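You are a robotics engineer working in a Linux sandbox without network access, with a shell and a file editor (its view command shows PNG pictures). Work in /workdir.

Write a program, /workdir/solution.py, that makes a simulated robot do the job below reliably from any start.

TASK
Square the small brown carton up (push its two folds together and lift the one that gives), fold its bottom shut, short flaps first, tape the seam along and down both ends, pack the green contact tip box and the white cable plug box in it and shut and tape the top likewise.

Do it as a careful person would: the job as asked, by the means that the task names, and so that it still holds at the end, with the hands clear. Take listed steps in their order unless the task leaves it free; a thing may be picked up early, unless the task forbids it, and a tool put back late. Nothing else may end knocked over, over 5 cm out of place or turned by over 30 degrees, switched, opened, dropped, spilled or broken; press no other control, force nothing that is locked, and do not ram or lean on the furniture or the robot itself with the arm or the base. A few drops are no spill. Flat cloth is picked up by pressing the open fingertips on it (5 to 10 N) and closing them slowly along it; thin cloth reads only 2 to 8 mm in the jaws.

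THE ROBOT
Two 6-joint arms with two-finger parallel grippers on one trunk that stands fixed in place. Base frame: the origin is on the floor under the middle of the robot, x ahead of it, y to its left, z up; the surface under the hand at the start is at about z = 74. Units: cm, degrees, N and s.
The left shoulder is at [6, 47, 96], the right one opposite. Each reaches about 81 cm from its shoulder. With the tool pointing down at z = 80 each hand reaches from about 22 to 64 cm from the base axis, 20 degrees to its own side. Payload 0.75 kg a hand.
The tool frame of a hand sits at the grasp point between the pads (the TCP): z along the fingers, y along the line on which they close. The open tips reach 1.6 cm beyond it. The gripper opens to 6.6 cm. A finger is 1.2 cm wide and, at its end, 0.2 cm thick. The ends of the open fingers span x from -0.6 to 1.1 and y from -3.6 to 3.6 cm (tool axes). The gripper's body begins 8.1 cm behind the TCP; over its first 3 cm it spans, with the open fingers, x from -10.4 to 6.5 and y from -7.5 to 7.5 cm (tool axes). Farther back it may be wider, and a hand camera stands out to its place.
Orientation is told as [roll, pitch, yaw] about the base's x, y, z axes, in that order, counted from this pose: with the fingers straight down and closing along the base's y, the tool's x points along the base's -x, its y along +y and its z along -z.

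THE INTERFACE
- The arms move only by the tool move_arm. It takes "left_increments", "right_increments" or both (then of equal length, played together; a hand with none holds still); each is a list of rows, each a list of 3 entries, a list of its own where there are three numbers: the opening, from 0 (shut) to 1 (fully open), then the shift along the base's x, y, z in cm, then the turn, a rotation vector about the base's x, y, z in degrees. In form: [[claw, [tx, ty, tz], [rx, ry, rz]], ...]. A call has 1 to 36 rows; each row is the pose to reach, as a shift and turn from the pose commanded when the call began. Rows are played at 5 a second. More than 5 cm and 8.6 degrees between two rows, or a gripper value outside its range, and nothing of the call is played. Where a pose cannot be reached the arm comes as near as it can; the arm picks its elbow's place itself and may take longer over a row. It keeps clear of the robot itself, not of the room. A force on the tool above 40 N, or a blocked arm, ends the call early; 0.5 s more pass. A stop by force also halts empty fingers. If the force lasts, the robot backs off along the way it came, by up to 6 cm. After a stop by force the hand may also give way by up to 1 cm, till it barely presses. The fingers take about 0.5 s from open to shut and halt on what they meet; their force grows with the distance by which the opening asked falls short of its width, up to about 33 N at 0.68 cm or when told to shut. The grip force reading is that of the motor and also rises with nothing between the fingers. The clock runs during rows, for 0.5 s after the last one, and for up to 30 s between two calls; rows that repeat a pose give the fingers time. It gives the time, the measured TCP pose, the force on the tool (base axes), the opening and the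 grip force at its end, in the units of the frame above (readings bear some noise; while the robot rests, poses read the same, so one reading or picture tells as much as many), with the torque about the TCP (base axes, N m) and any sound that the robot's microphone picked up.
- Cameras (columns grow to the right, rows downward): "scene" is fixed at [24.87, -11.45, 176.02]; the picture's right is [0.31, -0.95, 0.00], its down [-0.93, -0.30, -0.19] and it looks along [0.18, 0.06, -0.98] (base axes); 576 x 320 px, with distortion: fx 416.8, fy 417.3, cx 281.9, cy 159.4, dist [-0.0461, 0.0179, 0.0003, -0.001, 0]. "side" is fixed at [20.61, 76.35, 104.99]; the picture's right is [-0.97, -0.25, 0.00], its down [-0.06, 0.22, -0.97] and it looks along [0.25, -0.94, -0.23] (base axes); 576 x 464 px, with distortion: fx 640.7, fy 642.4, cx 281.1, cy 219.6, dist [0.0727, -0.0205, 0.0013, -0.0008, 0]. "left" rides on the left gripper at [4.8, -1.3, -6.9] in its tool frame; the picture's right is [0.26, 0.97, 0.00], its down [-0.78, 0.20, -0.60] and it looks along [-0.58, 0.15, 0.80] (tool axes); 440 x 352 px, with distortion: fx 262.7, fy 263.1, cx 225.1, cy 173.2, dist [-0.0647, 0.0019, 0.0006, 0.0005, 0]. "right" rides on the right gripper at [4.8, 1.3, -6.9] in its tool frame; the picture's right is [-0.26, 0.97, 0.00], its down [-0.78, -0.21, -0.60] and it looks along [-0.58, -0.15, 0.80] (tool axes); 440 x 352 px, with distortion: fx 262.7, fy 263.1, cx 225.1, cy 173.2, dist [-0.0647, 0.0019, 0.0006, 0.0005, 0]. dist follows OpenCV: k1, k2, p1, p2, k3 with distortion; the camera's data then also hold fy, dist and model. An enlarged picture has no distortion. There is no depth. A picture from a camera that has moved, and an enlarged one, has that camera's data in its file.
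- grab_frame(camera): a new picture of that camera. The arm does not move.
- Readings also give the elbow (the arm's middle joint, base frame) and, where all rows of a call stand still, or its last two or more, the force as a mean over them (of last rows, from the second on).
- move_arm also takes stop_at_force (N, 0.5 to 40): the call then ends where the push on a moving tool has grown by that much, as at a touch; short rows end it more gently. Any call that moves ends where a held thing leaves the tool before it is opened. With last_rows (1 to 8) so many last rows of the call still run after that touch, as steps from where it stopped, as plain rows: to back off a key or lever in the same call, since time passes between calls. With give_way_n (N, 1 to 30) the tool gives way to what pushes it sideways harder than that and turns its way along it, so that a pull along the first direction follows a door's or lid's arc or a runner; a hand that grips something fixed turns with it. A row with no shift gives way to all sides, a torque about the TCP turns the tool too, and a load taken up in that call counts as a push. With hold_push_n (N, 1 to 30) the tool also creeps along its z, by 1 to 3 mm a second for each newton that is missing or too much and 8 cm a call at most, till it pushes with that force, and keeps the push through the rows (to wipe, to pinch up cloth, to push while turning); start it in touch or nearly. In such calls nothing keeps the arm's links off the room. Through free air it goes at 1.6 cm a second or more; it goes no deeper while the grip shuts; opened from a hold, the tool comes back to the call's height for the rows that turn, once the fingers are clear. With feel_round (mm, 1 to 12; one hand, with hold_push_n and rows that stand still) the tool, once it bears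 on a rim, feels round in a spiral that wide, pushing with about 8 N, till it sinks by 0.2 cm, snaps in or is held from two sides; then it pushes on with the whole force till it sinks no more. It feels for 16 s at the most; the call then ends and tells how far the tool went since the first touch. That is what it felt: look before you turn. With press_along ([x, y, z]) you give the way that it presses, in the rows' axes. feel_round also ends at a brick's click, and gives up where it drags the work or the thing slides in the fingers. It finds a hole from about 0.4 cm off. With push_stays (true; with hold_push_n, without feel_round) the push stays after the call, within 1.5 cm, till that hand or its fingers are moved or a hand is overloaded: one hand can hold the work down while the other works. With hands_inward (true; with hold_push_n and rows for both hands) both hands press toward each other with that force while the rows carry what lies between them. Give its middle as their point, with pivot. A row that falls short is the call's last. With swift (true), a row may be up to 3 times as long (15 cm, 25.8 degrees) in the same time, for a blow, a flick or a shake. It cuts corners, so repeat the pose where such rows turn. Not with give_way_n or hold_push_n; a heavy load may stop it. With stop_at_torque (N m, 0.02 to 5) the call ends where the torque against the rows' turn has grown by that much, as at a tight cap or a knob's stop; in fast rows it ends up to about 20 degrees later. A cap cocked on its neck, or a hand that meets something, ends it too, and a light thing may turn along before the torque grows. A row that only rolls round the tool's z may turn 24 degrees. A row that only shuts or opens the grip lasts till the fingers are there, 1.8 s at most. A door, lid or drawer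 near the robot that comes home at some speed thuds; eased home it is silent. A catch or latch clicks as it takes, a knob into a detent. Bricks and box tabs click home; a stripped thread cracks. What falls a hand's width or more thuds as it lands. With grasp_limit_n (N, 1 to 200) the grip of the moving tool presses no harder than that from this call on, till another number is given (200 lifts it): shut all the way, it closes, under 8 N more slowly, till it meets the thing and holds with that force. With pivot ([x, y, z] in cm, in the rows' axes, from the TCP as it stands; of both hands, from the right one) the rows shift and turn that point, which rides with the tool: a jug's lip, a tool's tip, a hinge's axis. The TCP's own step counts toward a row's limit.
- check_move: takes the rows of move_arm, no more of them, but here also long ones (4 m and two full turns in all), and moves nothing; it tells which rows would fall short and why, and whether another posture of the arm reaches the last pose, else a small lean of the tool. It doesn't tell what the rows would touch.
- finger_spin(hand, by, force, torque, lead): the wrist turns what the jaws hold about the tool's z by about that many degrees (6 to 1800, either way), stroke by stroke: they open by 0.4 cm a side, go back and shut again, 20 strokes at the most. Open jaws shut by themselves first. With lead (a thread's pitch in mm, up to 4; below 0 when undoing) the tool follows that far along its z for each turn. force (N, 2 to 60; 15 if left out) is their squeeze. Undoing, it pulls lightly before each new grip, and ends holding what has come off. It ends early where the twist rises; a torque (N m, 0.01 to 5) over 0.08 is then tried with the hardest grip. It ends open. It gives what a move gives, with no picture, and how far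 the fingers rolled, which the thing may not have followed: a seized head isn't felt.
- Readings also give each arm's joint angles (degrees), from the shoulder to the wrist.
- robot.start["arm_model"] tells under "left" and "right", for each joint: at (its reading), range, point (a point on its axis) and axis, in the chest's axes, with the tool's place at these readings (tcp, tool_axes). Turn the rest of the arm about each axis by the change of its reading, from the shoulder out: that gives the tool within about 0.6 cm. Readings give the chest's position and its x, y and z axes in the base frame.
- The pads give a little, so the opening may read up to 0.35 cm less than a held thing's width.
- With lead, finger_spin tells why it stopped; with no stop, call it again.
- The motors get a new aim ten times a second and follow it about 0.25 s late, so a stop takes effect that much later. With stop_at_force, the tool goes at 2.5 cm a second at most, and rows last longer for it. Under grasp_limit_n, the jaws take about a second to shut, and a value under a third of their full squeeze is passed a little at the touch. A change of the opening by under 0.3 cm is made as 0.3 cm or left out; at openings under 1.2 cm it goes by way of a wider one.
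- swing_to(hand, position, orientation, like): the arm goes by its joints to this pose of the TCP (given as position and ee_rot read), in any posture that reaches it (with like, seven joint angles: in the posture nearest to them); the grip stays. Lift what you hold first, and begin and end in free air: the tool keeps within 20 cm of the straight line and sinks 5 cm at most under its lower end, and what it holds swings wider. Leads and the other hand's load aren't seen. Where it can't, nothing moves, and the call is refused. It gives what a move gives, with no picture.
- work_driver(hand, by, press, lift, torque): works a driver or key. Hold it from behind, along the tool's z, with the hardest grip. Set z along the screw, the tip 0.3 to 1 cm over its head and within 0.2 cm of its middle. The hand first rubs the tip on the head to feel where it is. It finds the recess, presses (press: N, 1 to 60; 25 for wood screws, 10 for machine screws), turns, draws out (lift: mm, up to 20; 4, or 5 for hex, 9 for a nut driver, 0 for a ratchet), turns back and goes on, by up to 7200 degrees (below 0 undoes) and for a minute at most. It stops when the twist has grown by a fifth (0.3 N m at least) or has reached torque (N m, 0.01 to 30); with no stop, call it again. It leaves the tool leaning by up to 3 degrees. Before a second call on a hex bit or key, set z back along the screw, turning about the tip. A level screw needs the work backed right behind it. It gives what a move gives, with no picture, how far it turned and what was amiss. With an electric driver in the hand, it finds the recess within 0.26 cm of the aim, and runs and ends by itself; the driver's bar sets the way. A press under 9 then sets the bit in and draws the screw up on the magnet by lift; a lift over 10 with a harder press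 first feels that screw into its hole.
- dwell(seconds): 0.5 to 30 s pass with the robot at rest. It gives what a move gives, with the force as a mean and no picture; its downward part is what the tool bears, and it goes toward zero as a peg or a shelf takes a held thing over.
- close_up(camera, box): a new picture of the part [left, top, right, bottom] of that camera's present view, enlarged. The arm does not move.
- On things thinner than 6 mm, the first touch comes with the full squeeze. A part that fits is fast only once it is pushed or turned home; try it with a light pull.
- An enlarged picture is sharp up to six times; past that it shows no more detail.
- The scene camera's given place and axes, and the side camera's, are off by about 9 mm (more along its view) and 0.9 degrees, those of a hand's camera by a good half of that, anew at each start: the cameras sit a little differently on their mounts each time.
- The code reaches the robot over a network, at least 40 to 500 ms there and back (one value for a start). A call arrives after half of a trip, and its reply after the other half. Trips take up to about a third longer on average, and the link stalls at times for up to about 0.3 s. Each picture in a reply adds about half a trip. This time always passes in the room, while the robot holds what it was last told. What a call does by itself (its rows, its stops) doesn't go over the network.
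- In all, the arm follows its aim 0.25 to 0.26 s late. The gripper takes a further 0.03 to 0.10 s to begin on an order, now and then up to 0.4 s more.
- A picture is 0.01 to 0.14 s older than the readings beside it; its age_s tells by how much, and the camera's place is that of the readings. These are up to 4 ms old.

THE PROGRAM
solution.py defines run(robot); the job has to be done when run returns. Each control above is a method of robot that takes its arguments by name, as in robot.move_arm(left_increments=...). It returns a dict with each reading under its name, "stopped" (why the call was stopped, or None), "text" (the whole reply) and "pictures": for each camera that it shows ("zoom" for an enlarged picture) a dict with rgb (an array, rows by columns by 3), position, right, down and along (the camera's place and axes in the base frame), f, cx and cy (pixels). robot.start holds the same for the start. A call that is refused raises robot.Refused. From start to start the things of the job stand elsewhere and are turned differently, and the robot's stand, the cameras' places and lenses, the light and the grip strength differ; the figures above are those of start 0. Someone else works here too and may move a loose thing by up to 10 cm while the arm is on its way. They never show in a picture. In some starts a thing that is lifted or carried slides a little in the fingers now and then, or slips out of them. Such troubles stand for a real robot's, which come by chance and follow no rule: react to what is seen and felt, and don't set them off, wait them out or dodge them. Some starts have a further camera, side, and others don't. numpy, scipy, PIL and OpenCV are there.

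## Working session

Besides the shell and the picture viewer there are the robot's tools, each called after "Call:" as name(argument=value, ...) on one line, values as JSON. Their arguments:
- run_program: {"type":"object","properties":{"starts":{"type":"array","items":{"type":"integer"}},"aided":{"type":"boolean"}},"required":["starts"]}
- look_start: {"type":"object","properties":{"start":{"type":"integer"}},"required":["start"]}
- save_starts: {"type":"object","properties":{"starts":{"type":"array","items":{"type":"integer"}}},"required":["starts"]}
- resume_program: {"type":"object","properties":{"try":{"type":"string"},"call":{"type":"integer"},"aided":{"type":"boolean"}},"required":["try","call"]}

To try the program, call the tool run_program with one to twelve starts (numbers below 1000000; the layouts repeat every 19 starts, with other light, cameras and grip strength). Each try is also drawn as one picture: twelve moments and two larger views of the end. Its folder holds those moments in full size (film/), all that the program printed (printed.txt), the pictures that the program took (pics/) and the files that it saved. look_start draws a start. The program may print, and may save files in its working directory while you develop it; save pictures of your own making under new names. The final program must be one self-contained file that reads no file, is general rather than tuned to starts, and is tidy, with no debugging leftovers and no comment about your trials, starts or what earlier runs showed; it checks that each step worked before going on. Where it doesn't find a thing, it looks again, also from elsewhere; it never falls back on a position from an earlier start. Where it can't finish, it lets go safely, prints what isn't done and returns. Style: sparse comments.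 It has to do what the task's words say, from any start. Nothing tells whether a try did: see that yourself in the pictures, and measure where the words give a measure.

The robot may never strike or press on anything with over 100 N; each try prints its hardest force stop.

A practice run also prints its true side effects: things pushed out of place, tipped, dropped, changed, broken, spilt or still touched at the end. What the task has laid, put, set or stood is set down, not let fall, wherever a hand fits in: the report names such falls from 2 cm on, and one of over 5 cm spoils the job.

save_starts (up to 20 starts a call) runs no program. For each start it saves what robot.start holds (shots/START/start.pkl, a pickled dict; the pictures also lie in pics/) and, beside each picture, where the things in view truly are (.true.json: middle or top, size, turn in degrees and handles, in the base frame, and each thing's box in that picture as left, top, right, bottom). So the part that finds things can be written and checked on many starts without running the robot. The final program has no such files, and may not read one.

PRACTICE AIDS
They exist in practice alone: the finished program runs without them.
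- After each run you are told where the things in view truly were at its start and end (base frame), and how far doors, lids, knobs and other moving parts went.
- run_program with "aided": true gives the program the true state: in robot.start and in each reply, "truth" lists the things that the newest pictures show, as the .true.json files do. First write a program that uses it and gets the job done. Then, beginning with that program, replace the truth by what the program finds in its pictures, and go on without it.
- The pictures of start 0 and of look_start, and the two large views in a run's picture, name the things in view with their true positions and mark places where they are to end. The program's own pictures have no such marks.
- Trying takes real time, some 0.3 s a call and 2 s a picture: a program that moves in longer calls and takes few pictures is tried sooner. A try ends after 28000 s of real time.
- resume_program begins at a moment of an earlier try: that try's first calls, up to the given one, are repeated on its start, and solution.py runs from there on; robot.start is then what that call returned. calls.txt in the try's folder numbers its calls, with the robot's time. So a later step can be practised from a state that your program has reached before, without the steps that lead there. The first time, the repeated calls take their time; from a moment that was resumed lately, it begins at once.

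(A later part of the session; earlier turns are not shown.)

```bash
cd /workdir; cat src/e_flaps.py src/g_pack.py src/h_run.py
```

```text
    def tip_over(self):
        """Pinch the upper bottom flap and with it turn the carton bottom up, onto the work place."""
        hand = self.right

        def path(turn, slant):
            yaw, poses = self.places[FLAT][2], []
            start, end = on_table(self.places[FLAT], 8.85), on_table(self.work_place, 18)
            for done in np.linspace(0, 1, 13):
                tilt, over = min(135 * done, 90), max(done - 0.25, 0) / 0.75
                M = rot(Z, yaw + 90 + (self.work_place[2] - yaw + turn) * over) @ rot(Y, tilt)
                middle = start + (end - start) * vec(over, over, min(tilt / 30, 1))
                poses.append(Pose(middle + M @ vec(-12.2, 0, 8.7), M @ aim(slant, 90, -90)))
            before = Pose(backed(poses[0], 5.4 / cos(slant)).p + 1.5 * Z, aim(yaw + 90 + slant, 72, -90), OPEN)
            return [before, *poses, shifted(poses[-1], -4.6 * Z)]

        self.rest(self.left)
        *carry, down = self.pinch(hand, lambda: (path(turn, slant) for turn in (-180, 0) for slant in (25, 15, 35, 45)))
        hand.take(FLAT, 1.1, 10 * Z)
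        self.places[UPTURNED], self.floor = vec(*self.work_place, *UNFOLDED), 104
        self.arms.move({hand: carry})
        probe(f"carried {hand.width}", True)
        self.arms.move({hand: [down] * 2}, 0.8)
        hand.free()
        self.unpinch(hand, 4)

    def into_opening(self, carton):
        """Colours seen from overhead between the upright flaps, and the area of a pixel on the carton's floor."""
        place = self.places[carton]
        view = self.eyes.place(self.eyes.shoot_round(carton.at(place)))
        opening = block((-11, 11), (-7.5, 7.5), (UPTURNED.size[2] + 8.5 * (carton is UPTURNED),)) @ rot(Z, place[2]).T
        return view.colours, view.fill([opening + on_table(place)]), view.scale(on_table(place, 4)) ** -2

    def stands_open(self, carton):
        """Whether the carton is found standing so, with the shade of its inside to be seen from overhead."""
        if carton in self.places and self.carton is not carton:
            with suppress(Trouble):
                self.rest(self.left, self.right)
                self.look(carton)
                colours, opening, _ = self.into_opening(carton)
                log("  open", np.median(colours.light[opening]))
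                if np.median(colours.light[opening]) < 170:
                    self.carton = carton
        return self.carton is carton

    def stand_up(self):
        if not self.stands_open(UPTURNED):
            self.square_up()
            self.tip_over()
        if not self.stands_open(UPTURNED):
            raise Trouble("the carton does not stand bottom up")

    # ------------------------------------------------------------ folding the flaps

    def on_rim(self, along, across, up):
        """A point told from the middle of the carton's opening: to the right, away and up."""
        place = self.places[self.carton]
        return on_table(place, self.carton.size[2] + up) + rot(Z, place[2]) @ vec(along + across * sin(place[3]), across, 0)

    def toward(self, azimuth, lean, roll=0):
        return aim(self.places[self.carton][2] + azimuth, lean, roll)

    def pinch(self, hand, plan):
        """Take a flap between the fingers; plan() gives paths from before it. Returns the rest of the one chosen."""
        before, grip, *rest = self.approach(self.carton, lambda: {hand: hand.choose(plan())})[hand]
        self.arms.move({hand: [before, grip]}, 1.5)
        self.arms.settle(hand)
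        if np.linalg.norm(hand.at.p - grip.p) > 1.5 or not 0.1 < self.arms.grip(hand, 0) < 0.6:
            raise Trouble("the fingers missed the flap")
        probe(f"pinched {hand.width}", True)
        hand.busy = True
        return rest

    def unpinch(self, hand, opening):
        self.arms.grip(hand, opening)
        self.arms.move({hand: backed(hand.goal, 6.5)})
        hand.free()

    def is_at(self, target, ease=1):
        return (np.abs(self.places[self.carton][:3] - target) < ease * vec(1.2, 1.5, 3)).all()

    def bring(self, hand, target):
        """Slide the carton to a place by the flap that the hand holds."""
        for _ in range(3):
            self.look(self.carton)
            if self.is_at(target):
                return
            self.arms.move({hand: [self.carried(self.carton, hand.goal, target)] * 2}, 1.2, 3)
            self.places[self.carton][:3] = target

    def twist_short_flap(self):
        """Paths that grip the left short flap from above and twist it inward."""
        yaw, skew = self.places[self.carton][2:4]
        for lean in (25, 35, 15):
            turns = [rot(Z, yaw - skew * (1 - angle / 60)) @ rot(Y, angle) for angle in (0, 25, 40, 55)]
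            poses = [Pose(self.on_rim(-12.15, 0, 0) + turn @ vec(0, 1.5, 6.8), turn @ aim(90, lean)) for turn in turns]
            yield [backed(poses[0], 6.5, OPEN)] + poses

    def brace(self):
        """An open sleeve shears at any push, unless a short flap leans in between the long ones."""
        twists = self.pinch(self.right, self.twist_short_flap)
        self.arms.move({self.right: twists + twists[-1:]}, turn=4)
        probe("twisted", True)
        self.folded, self.places[self.carton][LEFT] = BRACED, 24
        self.arms.move({self.right: twists[::-1]}, turn=4)
        self.unpinch(self.right, 3)
        probe("braced", True)

    def at_short_flap(self, hand, angle, radius, across, swing, off=0.0):
        """Shut fingertips on the short flap at the hand's own end; leaning so, the gripper passes the long flaps' ends."""
        R = self.toward(90 + 90 * hand.side - swing, 48)
        along, up = 12.15 - radius * sin(angle) + (0.2 + off) * cos(angle), radius * cos(angle) + (0.2 + off) * sin(angle)
        corner = vec(np.interp(angle, (30, 50), (-0.6, 1.1)), 0, TIP)
        return Pose(self.on_rim(hand.side * along, across, up) - R @ corner, R, 0)

    def short_stroke(self, hand, first, last):
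        def path(swing):
            stroke = [self.at_short_flap(hand, angle, radius, np.interp(angle, (40, 90), (first, last)), swing)
                      for angle, radius in SHORT_STROKE]
            before = self.at_short_flap(hand, 0, 5.5, first, swing, 2.5)
            return [shifted(before, 6 * Z), before, *stroke, stroke[-1], backed(stroke[-1], 9), shifted(before, 6 * Z)]

        return hand.choose(map(path, (12, 20, 5)))

    def crease_short_flap(self, hand, path):
        """Bend it as far in as it goes; it springs back to a little above level."""
        self.arms.move({hand: path[1]})
        self.arms.settle(hand, within=0.4)
        self.arms.move({hand: path[2:-2]}, 1.2)
        probe(F(), True)
        reached = hand.at.p[2] < hand.goal.p[2] + 2.5
        self.arms.move({hand: path[-2:]})
        probe(F(), True)
        if not reached:
            raise Trouble("a short flap does not fold")
        self.places[self.carton][LEFT if hand is self.left else RIGHT] = 62

    def crease_left_flap(self):
        left, right = self.left, self.right
        paths = self.approach(self.carton, lambda: {
            left: self.short_stroke(left, -2.5, -2.5),
            right: right.choose([self.at_short_flap(right, 0, up, -2.5, swing, off) for up, off in ((11, 4), (1, 2.5), (1, 0))]
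                                for swing in (12, 20, 30))})
        self.arms.move({right: paths[right][1:]}, 1.5)
        self.crease_short_flap(left, paths[left])
        self.folded = LEFT_IN
        self.arms.move({right: paths[right][1::-1]})
        self.find(self.carton)

    def about_crease(self, side, pose, angle):
        """A pose turned inward about the crease of the far (1) or near (-1) long flap."""
        crease, turn = self.on_rim(0, 8.65 * side, 0), rot(heading(self.places[self.carton][2]), side * angle)
        return Pose(crease + turn @ (pose.p - crease), turn @ pose.R)

    def pinch_long_flap(self, side, angle, target):
        """The left hand takes a long flap at about this angle, in a way that lets it twist it and slide the carton."""
        def paths():
            for lean in (75, 85):
                grip = Pose(self.on_rim(-9.5, 8.65 * side, 6), self.toward(0, lean))
                twists = [self.about_crease(side, grip, bent) for bent in (angle, 40, 75, 40)]
                moved = [self.carried(self.carton, pose, target) for pose in twists]
                yield [backed(twists[0], 6.5, OPEN), *([twists[0], *moved] if side > 0 else [*twists, *moved[:1:-1]])]

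        self.pinch(self.left, paths)

    def twist(self, side, grip, *angles):
        self.arms.move({self.left: [shifted(self.about_crease(side, grip, angle), -Z) for angle in angles]}, turn=4)
        probe("twisted", True)

    def over_short_flaps(self, along, up):
        """Tilted so, the open right hand has a fingertip on the left short flap and a finger's back on the right one."""
        R = rot(heading(self.places[self.carton][2] + 90), 31) @ self.toward(90, 20)
        return Pose(self.on_rim(along, 1.2, up) - R @ vec(0.25, 3.5 * np.sign(R[2, 1]), TIP), R, OPEN)

    def onto_long_flap(self, side):
        """The right fingertips come down on a long flap so squarely that they also hold the carton in place."""
        across = heading(self.places[self.carton][2] + 90)
        return self.right.choose([by_tip(self.on_rim(6, 3.5 * side, up), rot(across, tilt) @ self.toward(90, lean), 0)
                                  for up in (11, 5, 0.3)] for tilt, lean in ((15, 0), (15, 8), (25, 8), (35, 8)))

    def check_level(self, hand):
        if abs(hand.at.p[2] - hand.goal.p[2]) > 1.5:
            raise Trouble("a long flap does not lie level under the fingers")

    def take_over(self, side, grip, path):
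        """The right hand takes a long flap from the left one, so flat that pressing it does not shove the carton."""
        right = self.right
        self.twist(side, grip, 55, 72, 72)
        self.folded = max(self.folded, FAR_IN)
        self.places[self.carton][[FAR if side > 0 else NEAR, LEFT, RIGHT]] = 90
        self.arms.move({right: path[:2]})
        for up in (3, 2.2, 1.6):
            self.arms.press({right: shifted(path[2], up * Z)}, {right: (-3 * Z, TIP * Z)}, 1.0)
            probe("taken" + F(), True)
            if right.at.p[2] > right.goal.p[2] + 0.1:
                break
        right.busy = True
        self.unpinch(self.left, 1.8)
        self.arms.bear_down(right, path[2], 19)
        probe("pressed" + F(), True)
        self.check_level(right)

    def trap_short_flaps(self, grip, onward):
        """The far flap only passes over the short ones while both are held level."""
        right = self.right
        path = self.short_stroke(right, 6, 3.5)
        self.arms.travel({right: path}, self.floor)
        self.crease_short_flap(right, path)
        clear, *down = (self.over_short_flaps(*step) for step in ((-6.2, 13), (-6.2, 5), (-5.8, 2), (-5.5, -1.2)))
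        self.arms.travel({right: [clear, *down, clear, *onward]}, self.floor)
        self.arms.move({right: down[0]})
        self.arms.move({right: down[1:]}, 1.2)
        probe("both" + F(), True)
        self.twist(1, grip, 25, 45, 45)
        self.arms.move({right: [down[1], clear, onward[0]]}, 1.8)

    def crease_long_flaps(self):
        """Bend the far flap in, then the near one while the right hand holds the carton down by the far one."""
        left, right = self.left, self.right
        bent = 40 * (self.folded == FAR_IN)
        self.pinch_long_flap(1, bent, self.work_place)
        self.bring(left, self.work_place)
        grip, onto = self.about_crease(1, left.goal, -bent), self.onto_long_flap(1)
        if self.folded == FAR_IN:
            self.arms.travel({right: onto}, self.floor)
        else:
            self.trap_short_flaps(grip, onto)
        self.take_over(1, grip, onto)

        self.pinch_long_flap(-1, 0, self.tape_place)
        grip = left.goal
        self.folded, self.places[self.carton][[FAR, NEAR]] = NEAR_IN, 40
        self.twist(-1, grip, 25, 40, 60, 75, 75, 60)
        self.arms.move({right: [shifted(onto[2], 1.6 * Z), *onto[1::-1]], left: self.about_crease(-1, grip, 40)}, 1.5)
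        right.free()
        self.rest(right)

    def fold_long_flaps(self):
        """The right hand takes the near flap over; the left folds the far one and ends up holding both."""
        left, right = self.left, self.right
        onto = self.onto_long_flap(-1)
        self.arms.travel({right: onto}, self.floor)
        self.take_over(-1, self.about_crease(-1, left.goal, -40), onto)
        path = self.approach(self.carton, lambda: {left: left.choose(
            [by_corner(self.on_rim(-3, across - OPEN / 2, up), self.toward(0, lean), OPEN) for across, up in LONG_STROKE]
            for lean in (45, 35, 52))})[left]
        self.arms.move({left: path[1:]}, 1.0, push={left: (-2 * Z, TIP * Z)})
        self.arms.bear_down(left, path[-1], 16)
        probe("down" + F(), True)
        left.busy = True
        self.arms.move({right: onto[1::-1]})
        right.free()
        probe("shut" + F(), True)
        self.places[self.carton][FAR] = 90
        self.check_level(left)

    def shut_flaps(self):
        """Fold all four flaps, going on from where they have been got to. The left hand stays on them."""
        self.places[self.carton][[FAR, NEAR]] = 40 * (self.folded >= vec(FAR_IN, NEAR_IN))
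        self.look(self.carton)
        if self.folded == SLACK:
            self.brace()
        if self.folded == BRACED:
            self.crease_left_flap()
        if self.folded < NEAR_IN:
            self.crease_long_flaps()
        else:
            self.pinch_long_flap(-1, 25, self.tape_place)
            self.arms.move({self.left: self.about_crease(-1, self.left.goal, 15)}, turn=4)
        self.bring(self.left, self.tape_place)
        self.fold_long_flaps()

    # ------------------------------------------------------------ packing

    def at_end_wall(self, hand, place, height, roll=None, back=0.0):
        """Fingertips on the hand's own end wall: spread and square to it they hold, shut and aslant they are a pivot."""
        inward = -hand.side * heading(place[2])
        if roll is None:
            R = rot(inward, -45 * (hand is self.right)) @ aim(bearing(inward), 55)
        else:
            R = rot(inward, roll) @ aim(bearing(inward), 90 - 8 * cos(roll))
        contact = on_table(place, height) - (12.35 + back + 0.6 * abs(R[:, 0] @ inward)) * inward
        return Pose(contact - TIP * R[:, 2], R, 0 if roll is None else 6)

    def clamp(self, driver, way):
        """Take the carton between the hands along way(), a list of places, heights and rolls of the driving hand."""
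        hands = (self.left, self.right)

        def poses(step, back=0.0, up=0.0):
            place, height, roll = step
            return {hand: self.at_end_wall(hand, place, height + up, roll if hand is driver else None, back) for hand in hands}

        def paths():
            steps = [poses(way()[0], 4, 3), *map(poses, way()), poses(way()[-1], 3, 3)]
            return {hand: [step[hand] for step in steps] for hand in hands}

        self.approach(self.carton, paths)
        self.arms.move(poses(way()[0], 1.8))
        self.arms.settle(*hands)
        self.places[self.carton][:2] -= 0.7 * driver.side * heading(self.places[self.carton][2])[:2]
        steps = way()
        self.arms.move({driver: poses(steps[0])[driver]}, 0.8)
        for part in [steps[:1] * 2] + [steps[i:i + 4] for i in range(1, len(steps), 4)]:
            push = {hand: (-13 * hand.side * heading(part[-1][0][2]), TIP * Z) for hand in hands}
            self.arms.move({hand: [poses(step)[hand] for step in part] for hand in hands}, 1.2, 5, push)
            cshow(f"clamp {part[-1][2]:.0f}")
        self.arms.move({hand: [poses(steps[-1], *away)[hand] for away in ((0.5, 0), (3, 0), (3, 3))] for hand in hands}, 1.0)
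        self.places[self.carton][:3] = steps[-1][0]

    def slide_carton(self, target):
        def way():
            start = self.places[self.carton][:3]
            return [(start + (target - start) * done, 13.5 if self.carton is UPTURNED else 7.3, 0) for done in np.linspace(0, 1, 9)]

        self.clamp(self.left, way)

    def turn_upright(self):
        def roll():
            start = self.places[UPTURNED][:3]
            return [(start + (self.pack_place - start) * done,
                     np.interp(done, (0, 0.1, 0.2, 0.7, 0.95, 1), (11.15, 14, 16, 16, 10, 7.3)), 180 - sense * 180 * done)
                    for done in np.linspace(0, 1, 21)]

        if not self.stands_open(UPRIGHT):
            self.look(UPTURNED)
            if not self.is_at(self.pack_place):
                self.slide_carton(self.pack_place)
            sense = np.sign(self.right.q[4])
            self.places[UPRIGHT] = vec(*self.pack_place, *UNFOLDED)
            self.clamp(self.right, roll)
        if not self.stands_open(UPRIGHT):
            raise Trouble("the carton does not stand open side up")
        self.floor, self.folded = 96, BRACED

    def pack_box(self, box, tilt):
        """The gripper only just fits the opening, so it is tilted to set a box down at one side."""
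        hand = self.left

        def path():
            lean = np.clip(self.box_lean, 18, 27)
            R = rot(heading(self.places[UPRIGHT][2]), tilt) @ self.toward(0, lean)
            down = Pose(self.on_rim(0.5, 9.2 * sin(tilt), 0), R)
            down = shifted(down, (TABLE + 2 * BOARD - hand.lowest(down)) * Z)
            aside = np.sign(tilt) * heading(self.places[UPRIGHT][2] + 90)
            return {hand: [Pose(self.on_rim(-2.5, 0, 10.5 + box.size[2]), self.toward(0, lean + 5))] + [
                shifted(down, up * Z + off * aside) for up, off in ((11, 0.5), (6, 0.5), (4, -0.3), (1.5, -0.3), (0, 0))]}

        self.pick_box(box, (20, 26, 12, 33))
        *entry, down = self.approach(UPRIGHT, path)[hand]
        try:
            self.arms.move({hand: entry[1]})
            self.arms.settle(hand)
            probe("entry" + F(), True)
            self.arms.move({hand: entry[2:4]}, 1.2)
            probe("entry" + F(), True)
            self.arms.press({hand: down}, {hand: (-3 * Z, TIP * Z)}, 0.8)
            probe("down" + F(), True, 'left')
            if hand.at.p[2] > down.p[2] + 1.5:
                raise Trouble(f"the {box.name} does not go down into the carton")
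            hand.free()
            self.arms.grip(hand, OPEN)
        finally:
            self.arms.move({hand: [pose for pose in entry[:0:-1] if pose.p[2] > hand.at.p[2]] + entry[:1]}, 1.5)
        probe("out" + F(), True, 'left')
        log(things(self.arms.robot.truth).get(box.name))
        self.rest(hand)

    def is_packed(self, box):
        self.look(UPRIGHT)
        colours, opening, pixel = self.into_opening(UPRIGHT)
        pale = colours.warmth < 0.55 * np.median(colours.warmth[opening])
        shows = colours.green if box is GREEN_BOX else pale & (colours.light > 50) & ~closed(colours.green, 25)
        log("  inside", box.name, blobs(shows & opening, 5)[0].sum() * pixel if blobs(shows & opening, 5) else 0)
        return any(part.sum() * pixel > 12 for part in blobs(shows & opening, 5))

    def pack(self):
        for box, tilt in ((GREEN_BOX, 22), (WHITE_BOX, -18)):
            if not self.is_packed(box):
                self.pack_box(box, tilt)
        if not all(map(self.is_packed, BOXES)):
            raise Trouble("a box is not to be seen in the carton")


def run(robot):
    job = Job(robot)
    stages = [("finding the things", job.survey), ("making room", job.clear_boxes),
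              ("squaring the carton up", job.square_up), ("standing it bottom up", job.stand_up),
              ("folding the bottom shut", job.shut_flaps), ("taping the bottom", job.tape),
              ("turning the carton upright", job.turn_upright), ("packing the two boxes", job.pack),
              ("folding the top shut", job.shut_flaps), ("taping the top", job.tape),
              ("putting the tape gun back", job.return_gun)]
    for number, (_, step) in enumerate(stages):
        try:
            job.attempt(step)
        except Exception as trouble:
            job.let_go()
            print(f"Stopped: {trouble}. Not done: {', '.join(words for words, _ in stages[number:])}.")
            return
    print("The carton is packed, shut and taped.")
```

```bash
cd /workdir; cat src/a_geom.py src/b_arm.py
```

```text
"""Erect a flat carton, shut and tape its bottom, pack two boxes in it, shut and tape its top.

Units are cm, degrees and N, in the robot's base frame.
"""
import re
from collections import namedtuple
from contextlib import contextmanager, suppress
from copy import copy
from functools import cached_property
from itertools import groupby, product

import cv2
import numpy as np
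from scipy.optimize import least_squares, minimize
from scipy.spatial.transform import Rotation

X, Y, Z = np.eye(3)
DOWN = np.diag([-1.0, 1.0, -1.0])
TABLE = 74.0
PLATFORM = np.array([18.0, 62.0, 83.3])  # front, side and top of the plate that the arms stand on
TIP, OPEN = 1.6, 6.6
BOARD = 0.35

Pose = namedtuple("Pose", "p R opening q", defaults=[None, None])


class Trouble(Exception):
    """A step did not work."""


@contextmanager
def carrying_on():
    """For a step that is tried again if it does not work."""
    try:
        yield
    except Trouble as trouble:
        print(f"Trying again: {trouble}.")
        log("  RETRY", trouble, '>'.join(f.name for f in traceback.extract_tb(trouble.__traceback__)[1:]))


def vec(*values):
    return np.array(values, float)


def unit(v):
    return np.asarray(v, float) / np.linalg.norm(v)


def sin(angle):
    return np.sin(np.radians(angle))


def cos(angle):
    return np.cos(np.radians(angle))


def wrap(angle, period=360):
    return (angle + period / 2) % period - period / 2


def heading(angle):
    return vec(cos(angle), sin(angle), 0)


def bearing(v):
    return np.degrees(np.arctan2(v[1], v[0]))


def rot(axis, angle):
    return cv2.Rodrigues(unit(axis) * np.radians(angle))[0]


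def from_rotvec(v):
    return cv2.Rodrigues(np.radians(np.asarray(v, float)))[0]


def to_rotvec(R):
    return np.degrees(Rotation.from_matrix(R).as_rotvec())


def aim(azimuth, lean, roll=0):
    """Fingers leaning from straight down toward azimuth; at roll 0 the bracket is on that side."""
    return rot(Z, azimuth) @ rot(Y, -lean) @ DOWN @ rot(Z, roll)


def by_tip(tip, R, opening=None):
    return Pose(tip - TIP * R[:, 2], R, opening)


def by_corner(corner, R, opening=None):
    """Pose with the lower corner of the leaning fingertips at a point."""
    return Pose(corner - R @ vec(1.1, 0, TIP), R, opening)


def shifted(pose, shift, opening=None):
    return Pose(pose.p + shift, pose.R, opening)


def backed(pose, distance, opening=None):
    return shifted(pose, -distance * pose.R[:, 2], opening)


def steps_between(a, b, speed, turn):
    most = max(np.linalg.norm(b.p - a.p) / speed, np.linalg.norm(to_rotvec(b.R @ a.R.T)) / turn)
    return max(1, int(np.ceil(most - 1e-6)))


def between(a, b, steps):
    turn = to_rotvec(b.R @ a.R.T)
    return [Pose(a.p + (b.p - a.p) * t, from_rotvec(turn * t) @ a.R, b.opening)
            for t in np.arange(1, steps) / steps] + [b]


# ---------------------------------------------------------------- arms

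LIMITS = vec([-130, 130], [-104, 70], [2, 162], [-175, 175], [-105, 126], [-175, 175])
UPPER_ARM, FOREARM, WRIST = vec(5.955, 0, 30), 30.0, 20.0
FLANGE = rot(Y, -90) @ DOWN
FRICTION = vec(0.25, 0.95, 0.62, 0.37, 0.42, 0.37)  # degrees that a moving joint trails by
COMPLIANCE = vec(0.31, 0.55, 0.3, 0.78, 0.5, 1.5)  # degrees per N m
SAG = (3.8 * Z, vec(0, 0, -12))
# Outline of the gripper in its tool frame: tips, rail, camera, bracket, motor.
OUTLINE = vec([0, 3.6, 1.6], [0, -3.6, 1.6], [0, 7.5, -8.5], [0, -7.5, -8.5], [0, 7.5, -11],
              [0, -7.5, -11], [6.5, 0, -7], [-10.4, 0, -8.5], [-10.4, 0, -13], [3, 0, -20], [-3, 0, -20])


def leeway(q):
    """How far joints are from their limits and from the straight wrist."""
    return min((q - LIMITS[:, 0]).min(), (LIMITS[:, 1] - q).min(), 1.5 * (abs(q[4]) - 6))


class Hand:
    """One arm. Poses and joints are the true ones; only `reading` and `command` are the motors'."""

    def __init__(self, name, readings):
        self.name = name
        self.side = 1 if name == "right" else -1
        self.shoulder = vec(*readings["chest position"]) + readings["arm_model"][name]["point"][1]
        self.offsets, self.bias = np.zeros(6), np.zeros(6)
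        self.opening, self.push, self.interrupted = OPEN, None, None
        self.free()
        self.read(readings)
        self.lose_command(self.reading)

    def take(self, thing, weight, centre, solid=OUTLINE):
        """Allow from now on for a thing in the fingers, told in the tool's frame."""
        self.busy, self.holds, self.load, self.outline = True, thing, (weight * Z, centre), np.vstack([OUTLINE, solid])

    def free(self):
        self.busy, self.holds, self.load, self.outline = False, None, None, OUTLINE

    def read(self, readings):
        turn = Rotation.from_euler("xyz", readings[self.name + "_ee_rot"], degrees=True)
        self.reading = Pose(vec(*readings[self.name + "_position"]), turn.as_matrix() @ DOWN)
        self.motors = np.delete(vec(*readings[self.name + "_joint angles"]), 2)
        self.width, self.force = readings[self.name + "_grip_width"], vec(*readings[self.name + "_ft_force"])

    @property
    def at(self):
        return self.pose_of(self.motors + self.offsets)

    def lose_command(self, guess):
        """The robot has set its commanded pose itself, somewhere near the guess."""
        self.command, self.in_step = guess, False
        self.restart()

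    def restart(self):
        """Plan the next move from where the hand is, not from where it was meant to be."""
        self.goal, self.q = self.at, self.motors + self.offsets
        asked = self.solve(self.command, self.motors)
        lag = 0 if asked is None else asked - self.motors - self.bias - self.give(self.q)
        self.lag = np.clip(lag / FRICTION, -1, 1)

    def chain(self, q):
        base = rot(Z, self.side * q[0])
        elbow = self.shoulder + base @ rot(Y, q[1]) @ UPPER_ARM
        forearm = base @ rot(Y, q[1] + q[2] - 90)
        wrist = elbow + FOREARM * forearm[:, 0]
        rolled = forearm @ rot(X, self.side * q[3])
        R = rolled @ rot(Y, q[4]) @ rot(X, self.side * q[5]) @ FLANGE
        axes = [self.side * Z, base[:, 1], base[:, 1], self.side * forearm[:, 0], rolled[:, 1], self.side * R[:, 2]]
        points = [self.shoulder, self.shoulder, elbow, wrist, wrist, wrist]
        return Pose(wrist + WRIST * R[:, 2], R), np.array(axes), np.array(points)

    def pose_of(self, q):
        return self.chain(q)[0]

    def stretch(self, pose):
        return np.linalg.norm(pose.p - WRIST * pose.R[:, 2] - self.shoulder)

    def off_platform(self, pose):
        points = pose.p + self.outline @ pose.R.T
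        points[:, 1] = np.abs(points[:, 1])
        return (points - PLATFORM).max(axis=1).min()

    def postures(self, pose):
        """The joints for a pose, with the wrist bent one way and the other."""
        d = pose.p - WRIST * pose.R[:, 2] - self.shoulder
        length, upper = np.linalg.norm(d), np.linalg.norm(UPPER_ARM)
        if length > upper + FOREARM - 0.05:
            return []
        rise = np.arctan2(d[2], np.hypot(d[0], d[1]))
        up = rise + np.arccos((upper ** 2 + length ** 2 - FOREARM ** 2) / (2 * upper * length))
        down = rise - np.arccos((FOREARM ** 2 + length ** 2 - upper ** 2) / (2 * FOREARM * length))
        q2 = 90 - np.degrees(up + np.arctan2(UPPER_ARM[0], UPPER_ARM[2]))
        q3 = 90 - np.degrees(down) - q2
        M = (rot(Z, bearing(d)) @ rot(Y, q2 + q3 - 90)).T @ pose.R @ FLANGE.T
        q5 = np.degrees(np.arccos(np.clip(M[0, 0], -1, 1)))
        q1, q4, q6 = self.side * vec(bearing(d), bearing([-M[2, 0], M[1, 0]]), bearing([M[0, 2], M[0, 1]]))
        return [vec(q1, q2, q3, q4, q5, q6), vec(q1, q2, q3, wrap(q4 + 180), -q5, wrap(q6 + 180))]

    def solve(self, pose, near):
        """The joints for a pose, with the wrist bent the same way as in `near`; None if it is too far."""
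        options = self.postures(pose)
        return near + wrap(options[int(near[4] < 0)] - near) if options else None

    def plan(self, path):
        """The leeway that a path leaves, and the posture to begin it in."""
        poses = [path[0]] + [p for a, b in zip(path, path[1:]) for p in between(a, b, steps_between(a, b, 3, 6))]
        reach = 8 * min(min(60.3 - self.stretch(pose), self.off_platform(pose) - 1.7) for pose in poses)
        if reach < 0:
            return reach, None
        options = []
        for first in self.postures(path[0]):
            worst, q = min(reach, 25), first
            for pose in poses:
                q = self.solve(pose, q)
                worst = min(worst, leeway(q))
            options.append((worst, first))
        return max(options, key=lambda option: min(option[0], 12) + 4 * (option[1][4] * self.q[4] > 0))

    def choose(self, paths, enough=10):
        """The first of the paths that suits the arm well, or else the one that suits it best."""
        best, best_margin = None, 0
        for path in paths:
            margin = self.plan(path)[0]
            if margin > enough:
                return path
            if margin > best_margin:
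                best, best_margin = path, margin
        if best is None:
            raise Trouble(f"the {self.name} hand cannot reach its work")
        return best

    def lowest(self, pose):
        return pose.p[2] + (self.outline @ pose.R[2]).min()

    def lift(self, q, floor):
        """Postures that go straight up, as far as reach and wrist allow, till the hand is above a height."""
        way, pose = [q], self.pose_of(q)
        while self.lowest(pose) < floor - 0.1:
            pose = shifted(pose, min(floor - self.lowest(pose), 3.5) * Z)
            while self.stretch(pose) > max(60.6 - 0.6 * len(way), 58.5):
                pose = shifted(pose, unit((self.shoulder - pose.p + WRIST * pose.R[:, 2]) * vec(1, 1, 0)) / 4)
            q = self.solve(pose, way[-1])
            if leeway(q) < min(leeway(way[-1]), 9) or abs(q[3] - way[-1][3]) > 15:
                q[3:] = way[-1][3:]
            way.append(q)
            pose = self.pose_of(q)
        return way

    def route(self, q, floor, opening=None):
        """Up to the floor, over by the joints, and down to a posture."""
        up, down = self.lift(self.q, floor), self.lift(q, floor)[::-1]
        steps = int(np.abs((down[0] - up[-1]) * vec(1, 1, 1, 0.8, 0.8, 0.6)).max() / 3.5) + 1
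        over = np.linspace(up[-1], down[0], steps + 1)[1:-1]
        for joints in over:
            while self.lowest(self.pose_of(joints)) < floor - 1:
                joints[1] -= 0.5
        return ([self.pose_of(joints)._replace(q=joints) for joints in up[1:]]
                + [self.pose_of(joints)._replace(opening=opening, q=joints) for joints in (*over, *down, q, q)])

    def leg(self, target, steps):
        if target.q is None:
            return between(self.goal, target, steps)
        return [self.pose_of(q)._replace(opening=target.opening, q=q) for q in np.linspace(self.q, target.q, steps + 1)[1:]]

    def torques(self, q, force, point):
        pose, axes, points = self.chain(q)
        return (np.cross(pose.p + pose.R @ point - points, force) * axes).sum(axis=1) / 100

    def give(self, q, push=None):
        loads = [load for load in (SAG, self.load, push) if load is not None]
        return COMPLIANCE * sum(self.torques(q, *load) for load in loads)

    def advance(self, pose, push):
        """Take the pose as the goal; returns the command that allows for the joints' friction and give."""
        q = self.solve(pose, self.q) if pose.q is None else pose.q
        if q is None:
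            raise Trouble(f"the {self.name} hand cannot reach {np.round(pose.p)}")
        self.lag = np.clip(self.lag + (q - self.q) / 0.12, -1, 1)
        self.goal, self.q, self.push, self.interrupted = Pose(pose.p, pose.R), q, push, None
        if pose.opening is not None:
            self.opening = pose.opening
        asked = q - self.offsets + self.bias + FRICTION * self.lag + self.give(q, push)
        return self.pose_of(asked)._replace(opening=self.opening)


class Arms:
    def __init__(self, robot):
        self.robot = robot
        self.left, self.right = Hand("left", robot.start), Hand("right", robot.start)
        self.rips = 0

    def call(self, control, **arguments):
        try:
            reply = getattr(self.robot, control)(**arguments)
        except self.robot.Refused as refusal:
            raise Trouble(f"the robot refused a move ({refusal})") from None
        self.left.read(reply)
        self.right.read(reply)
        self.rips += sum(line.count("rip") for line in reply["text"].splitlines() if line.startswith("heard"))
        return reply

    def rows_for(self, paths, speed, turn, push):
        """Commands for each hand, and for each row the number of the pose that it leads to."""
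        rows, numbers = {hand: [hand.command] for hand in paths}, []
        for number in range(max(map(len, paths.values()))):
            targets = {hand: path[min(number, len(path) - 1)] for hand, path in paths.items()}
            steps = max(steps_between(hand.goal, target, speed, turn) for hand, target in targets.items())
            legs = {hand: hand.leg(target, steps) for hand, target in targets.items()}
            for step in range(steps):
                commands = {hand: hand.advance(leg[step], push.get(hand)) for hand, leg in legs.items()}
                parts = max(steps_between(rows[hand][-1], row, 4.8, 8.3) for hand, row in commands.items())
                for hand, row in commands.items():
                    rows[hand] += between(rows[hand][-1], row, parts)
                numbers += [number] * parts
        return {hand: row[1:] for hand, row in rows.items()}, numbers

    def play(self, rows):
        """One call. If it is cut short harmlessly, returns its last row and whether that row is done with."""
        before = {hand: (hand.reading, hand.width) for hand in (self.left, self.right)}
        reply = self.call("move_arm", **{hand.name + "_increments": [
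            [min(row.opening / OPEN, 1), (row.p - hand.command.p).tolist(), to_rotvec(row.R @ hand.command.R.T).tolist()]
            for row in rows[hand]] for hand in rows})
        short = re.search(r"(\w+) hand out of reach.*?row (\d+).*?short by ([\d.]+)", reply["text"])
        if reply["stopped"]:
            for hand, (reading, _) in before.items():
                if hand.busy and (hand not in rows or f"({hand.name} hand" not in reply["stopped"]):
                    hand.interrupted = hand.goal
                hand.lose_command(hand.reading if hand in rows else reading)
            for hand, (_, width) in before.items():
                if hand.opening == 0 and hand.width < width / 2 - 0.02:
                    hand.free()
                    raise Trouble("a thing slipped out of the fingers")
            if "left the tool" not in reply["stopped"]:
                raise Trouble("the arm was stopped: " + reply["stopped"])
            return int((re.findall(r"row (\d+)", reply["stopped"]) or [1])[0]) - 1, False
        last = int(short[2]) - 1 if short else -1
        for hand in rows:
            hand.command = rows[hand][last]
            if short:
                hand.lose_command(hand.command if hand.name != short[1] or float(short[3]) < 1 else hand.reading)
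        return (last, True) if short else None

    def move(self, paths, speed=2.5, turn=5.5, push=None):
        """Lead hands through their lists of poses in step, allowing for the forces that they are to push with."""
        paths = {hand: [path] if isinstance(path, Pose) else path for hand, path in paths.items()}
        push = dict(push or {})
        for _ in range(8):
            for hand in (self.left, self.right):
                # A stop of one arm also takes the other's push away.
                if hand.interrupted and hand not in paths:
                    paths[hand], push[hand] = [hand.interrupted], hand.push
            rows, numbers = self.rows_for(paths, speed, turn, push)
            for first in range(0, len(numbers), 36):
                cut = self.play({hand: rows[hand][first:first + 36] for hand in paths})
                if cut:
                    break
            else:
                return
            done = numbers[first + cut[0]] + cut[1]
            if done > numbers[-1]:
                return
            paths = {hand: path[min(done, len(path) - 1):] for hand, path in paths.items()}
        raise Trouble("the arm cannot follow its path")

    def press(self, poses, push=None, speed=1.2):
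        self.move({hand: [pose] * 2 for hand, pose in poses.items()}, speed, push=push)

    def bear_down(self, hand, pose, reading):
        """Press the fingertips down, harder by degrees, till the force reads so much."""
        for force in range(2, 14, 2):
            self.move({hand: [pose] * 2}, 0.8, push={hand: (-force * Z, TIP * Z)})
            if hand.force[2] > reading:
                return

    def settle(self, *hands, within=0.2):
        """Work off what the hands miss their goals by. For free air only."""
        for _ in range(2):
            off = [hand for hand in hands if np.linalg.norm(hand.at.p - hand.goal.p) > within]
            if not off:
                return
            for hand in off:
                miss = np.clip(hand.q - hand.motors - hand.offsets, -1.5, 1.5)
                hand.bias, hand.q = hand.bias + miss, hand.q - miss
            self.move({hand: [hand.goal] * 2 for hand in off})

    def grip(self, hand, opening):
        self.move({hand: [hand.goal._replace(opening=opening)] * 4})
        return hand.width

    def swing(self, hand, q):
        """Go by the robot's own joint move, after which the commanded pose is known exactly."""
        pose = hand.pose_of(q - hand.offsets + hand.give(q))
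        angles = Rotation.from_matrix(pose.R @ DOWN.T).as_euler("xyz", degrees=True)
        reply = self.call("swing_to", hand=hand.name, position=pose.p.tolist(), orientation=angles.tolist(),
                          like=np.insert(q - hand.offsets, 2, 0).tolist())
        if reply["stopped"]:
            hand.lose_command(hand.reading)
        else:
            hand.command, hand.in_step = pose, True
            hand.restart()

    def flip_wrist(self, hand, q, floor):
        """Plain moves do not get through the straight wrist, so swing through it, high up at the robot's side."""
        straight = vec(0, -30, 100, (hand.q[3] + q[3]) / 2, 14 * np.sign(hand.q[4]), (hand.q[5] + q[5]) / 2)
        self.move({hand: hand.route(straight, floor)}, 4, 7.5)
        self.swing(hand, straight * vec(1, 1, 1, 1, -1, 1))

    def travel(self, paths, floor):
        """Bring hands to the beginning of their paths, in postures that suit all of the path."""
        routes = {}
        for hand, path in paths.items():
            path = [path] if isinstance(path, Pose) else path
            if np.abs(hand.motors + hand.offsets - hand.q).max() > 20:
                hand.restart()
            q = hand.plan(path)[1]
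            if q is None:
                raise Trouble(f"the {hand.name} hand cannot reach {np.round(path[0].p)}")
            if q[4] * hand.q[4] < 0:
                self.flip_wrist(hand, q, floor)
            routes[hand], hand.bias = hand.route(q, floor, path[0].opening), np.zeros(6)
        if routes:
            self.move(routes, 4, 7.5)
        for hand, route in routes.items():
            if not hand.in_step:
                with suppress(Trouble):
                    self.swing(hand, route[-1].q)
```

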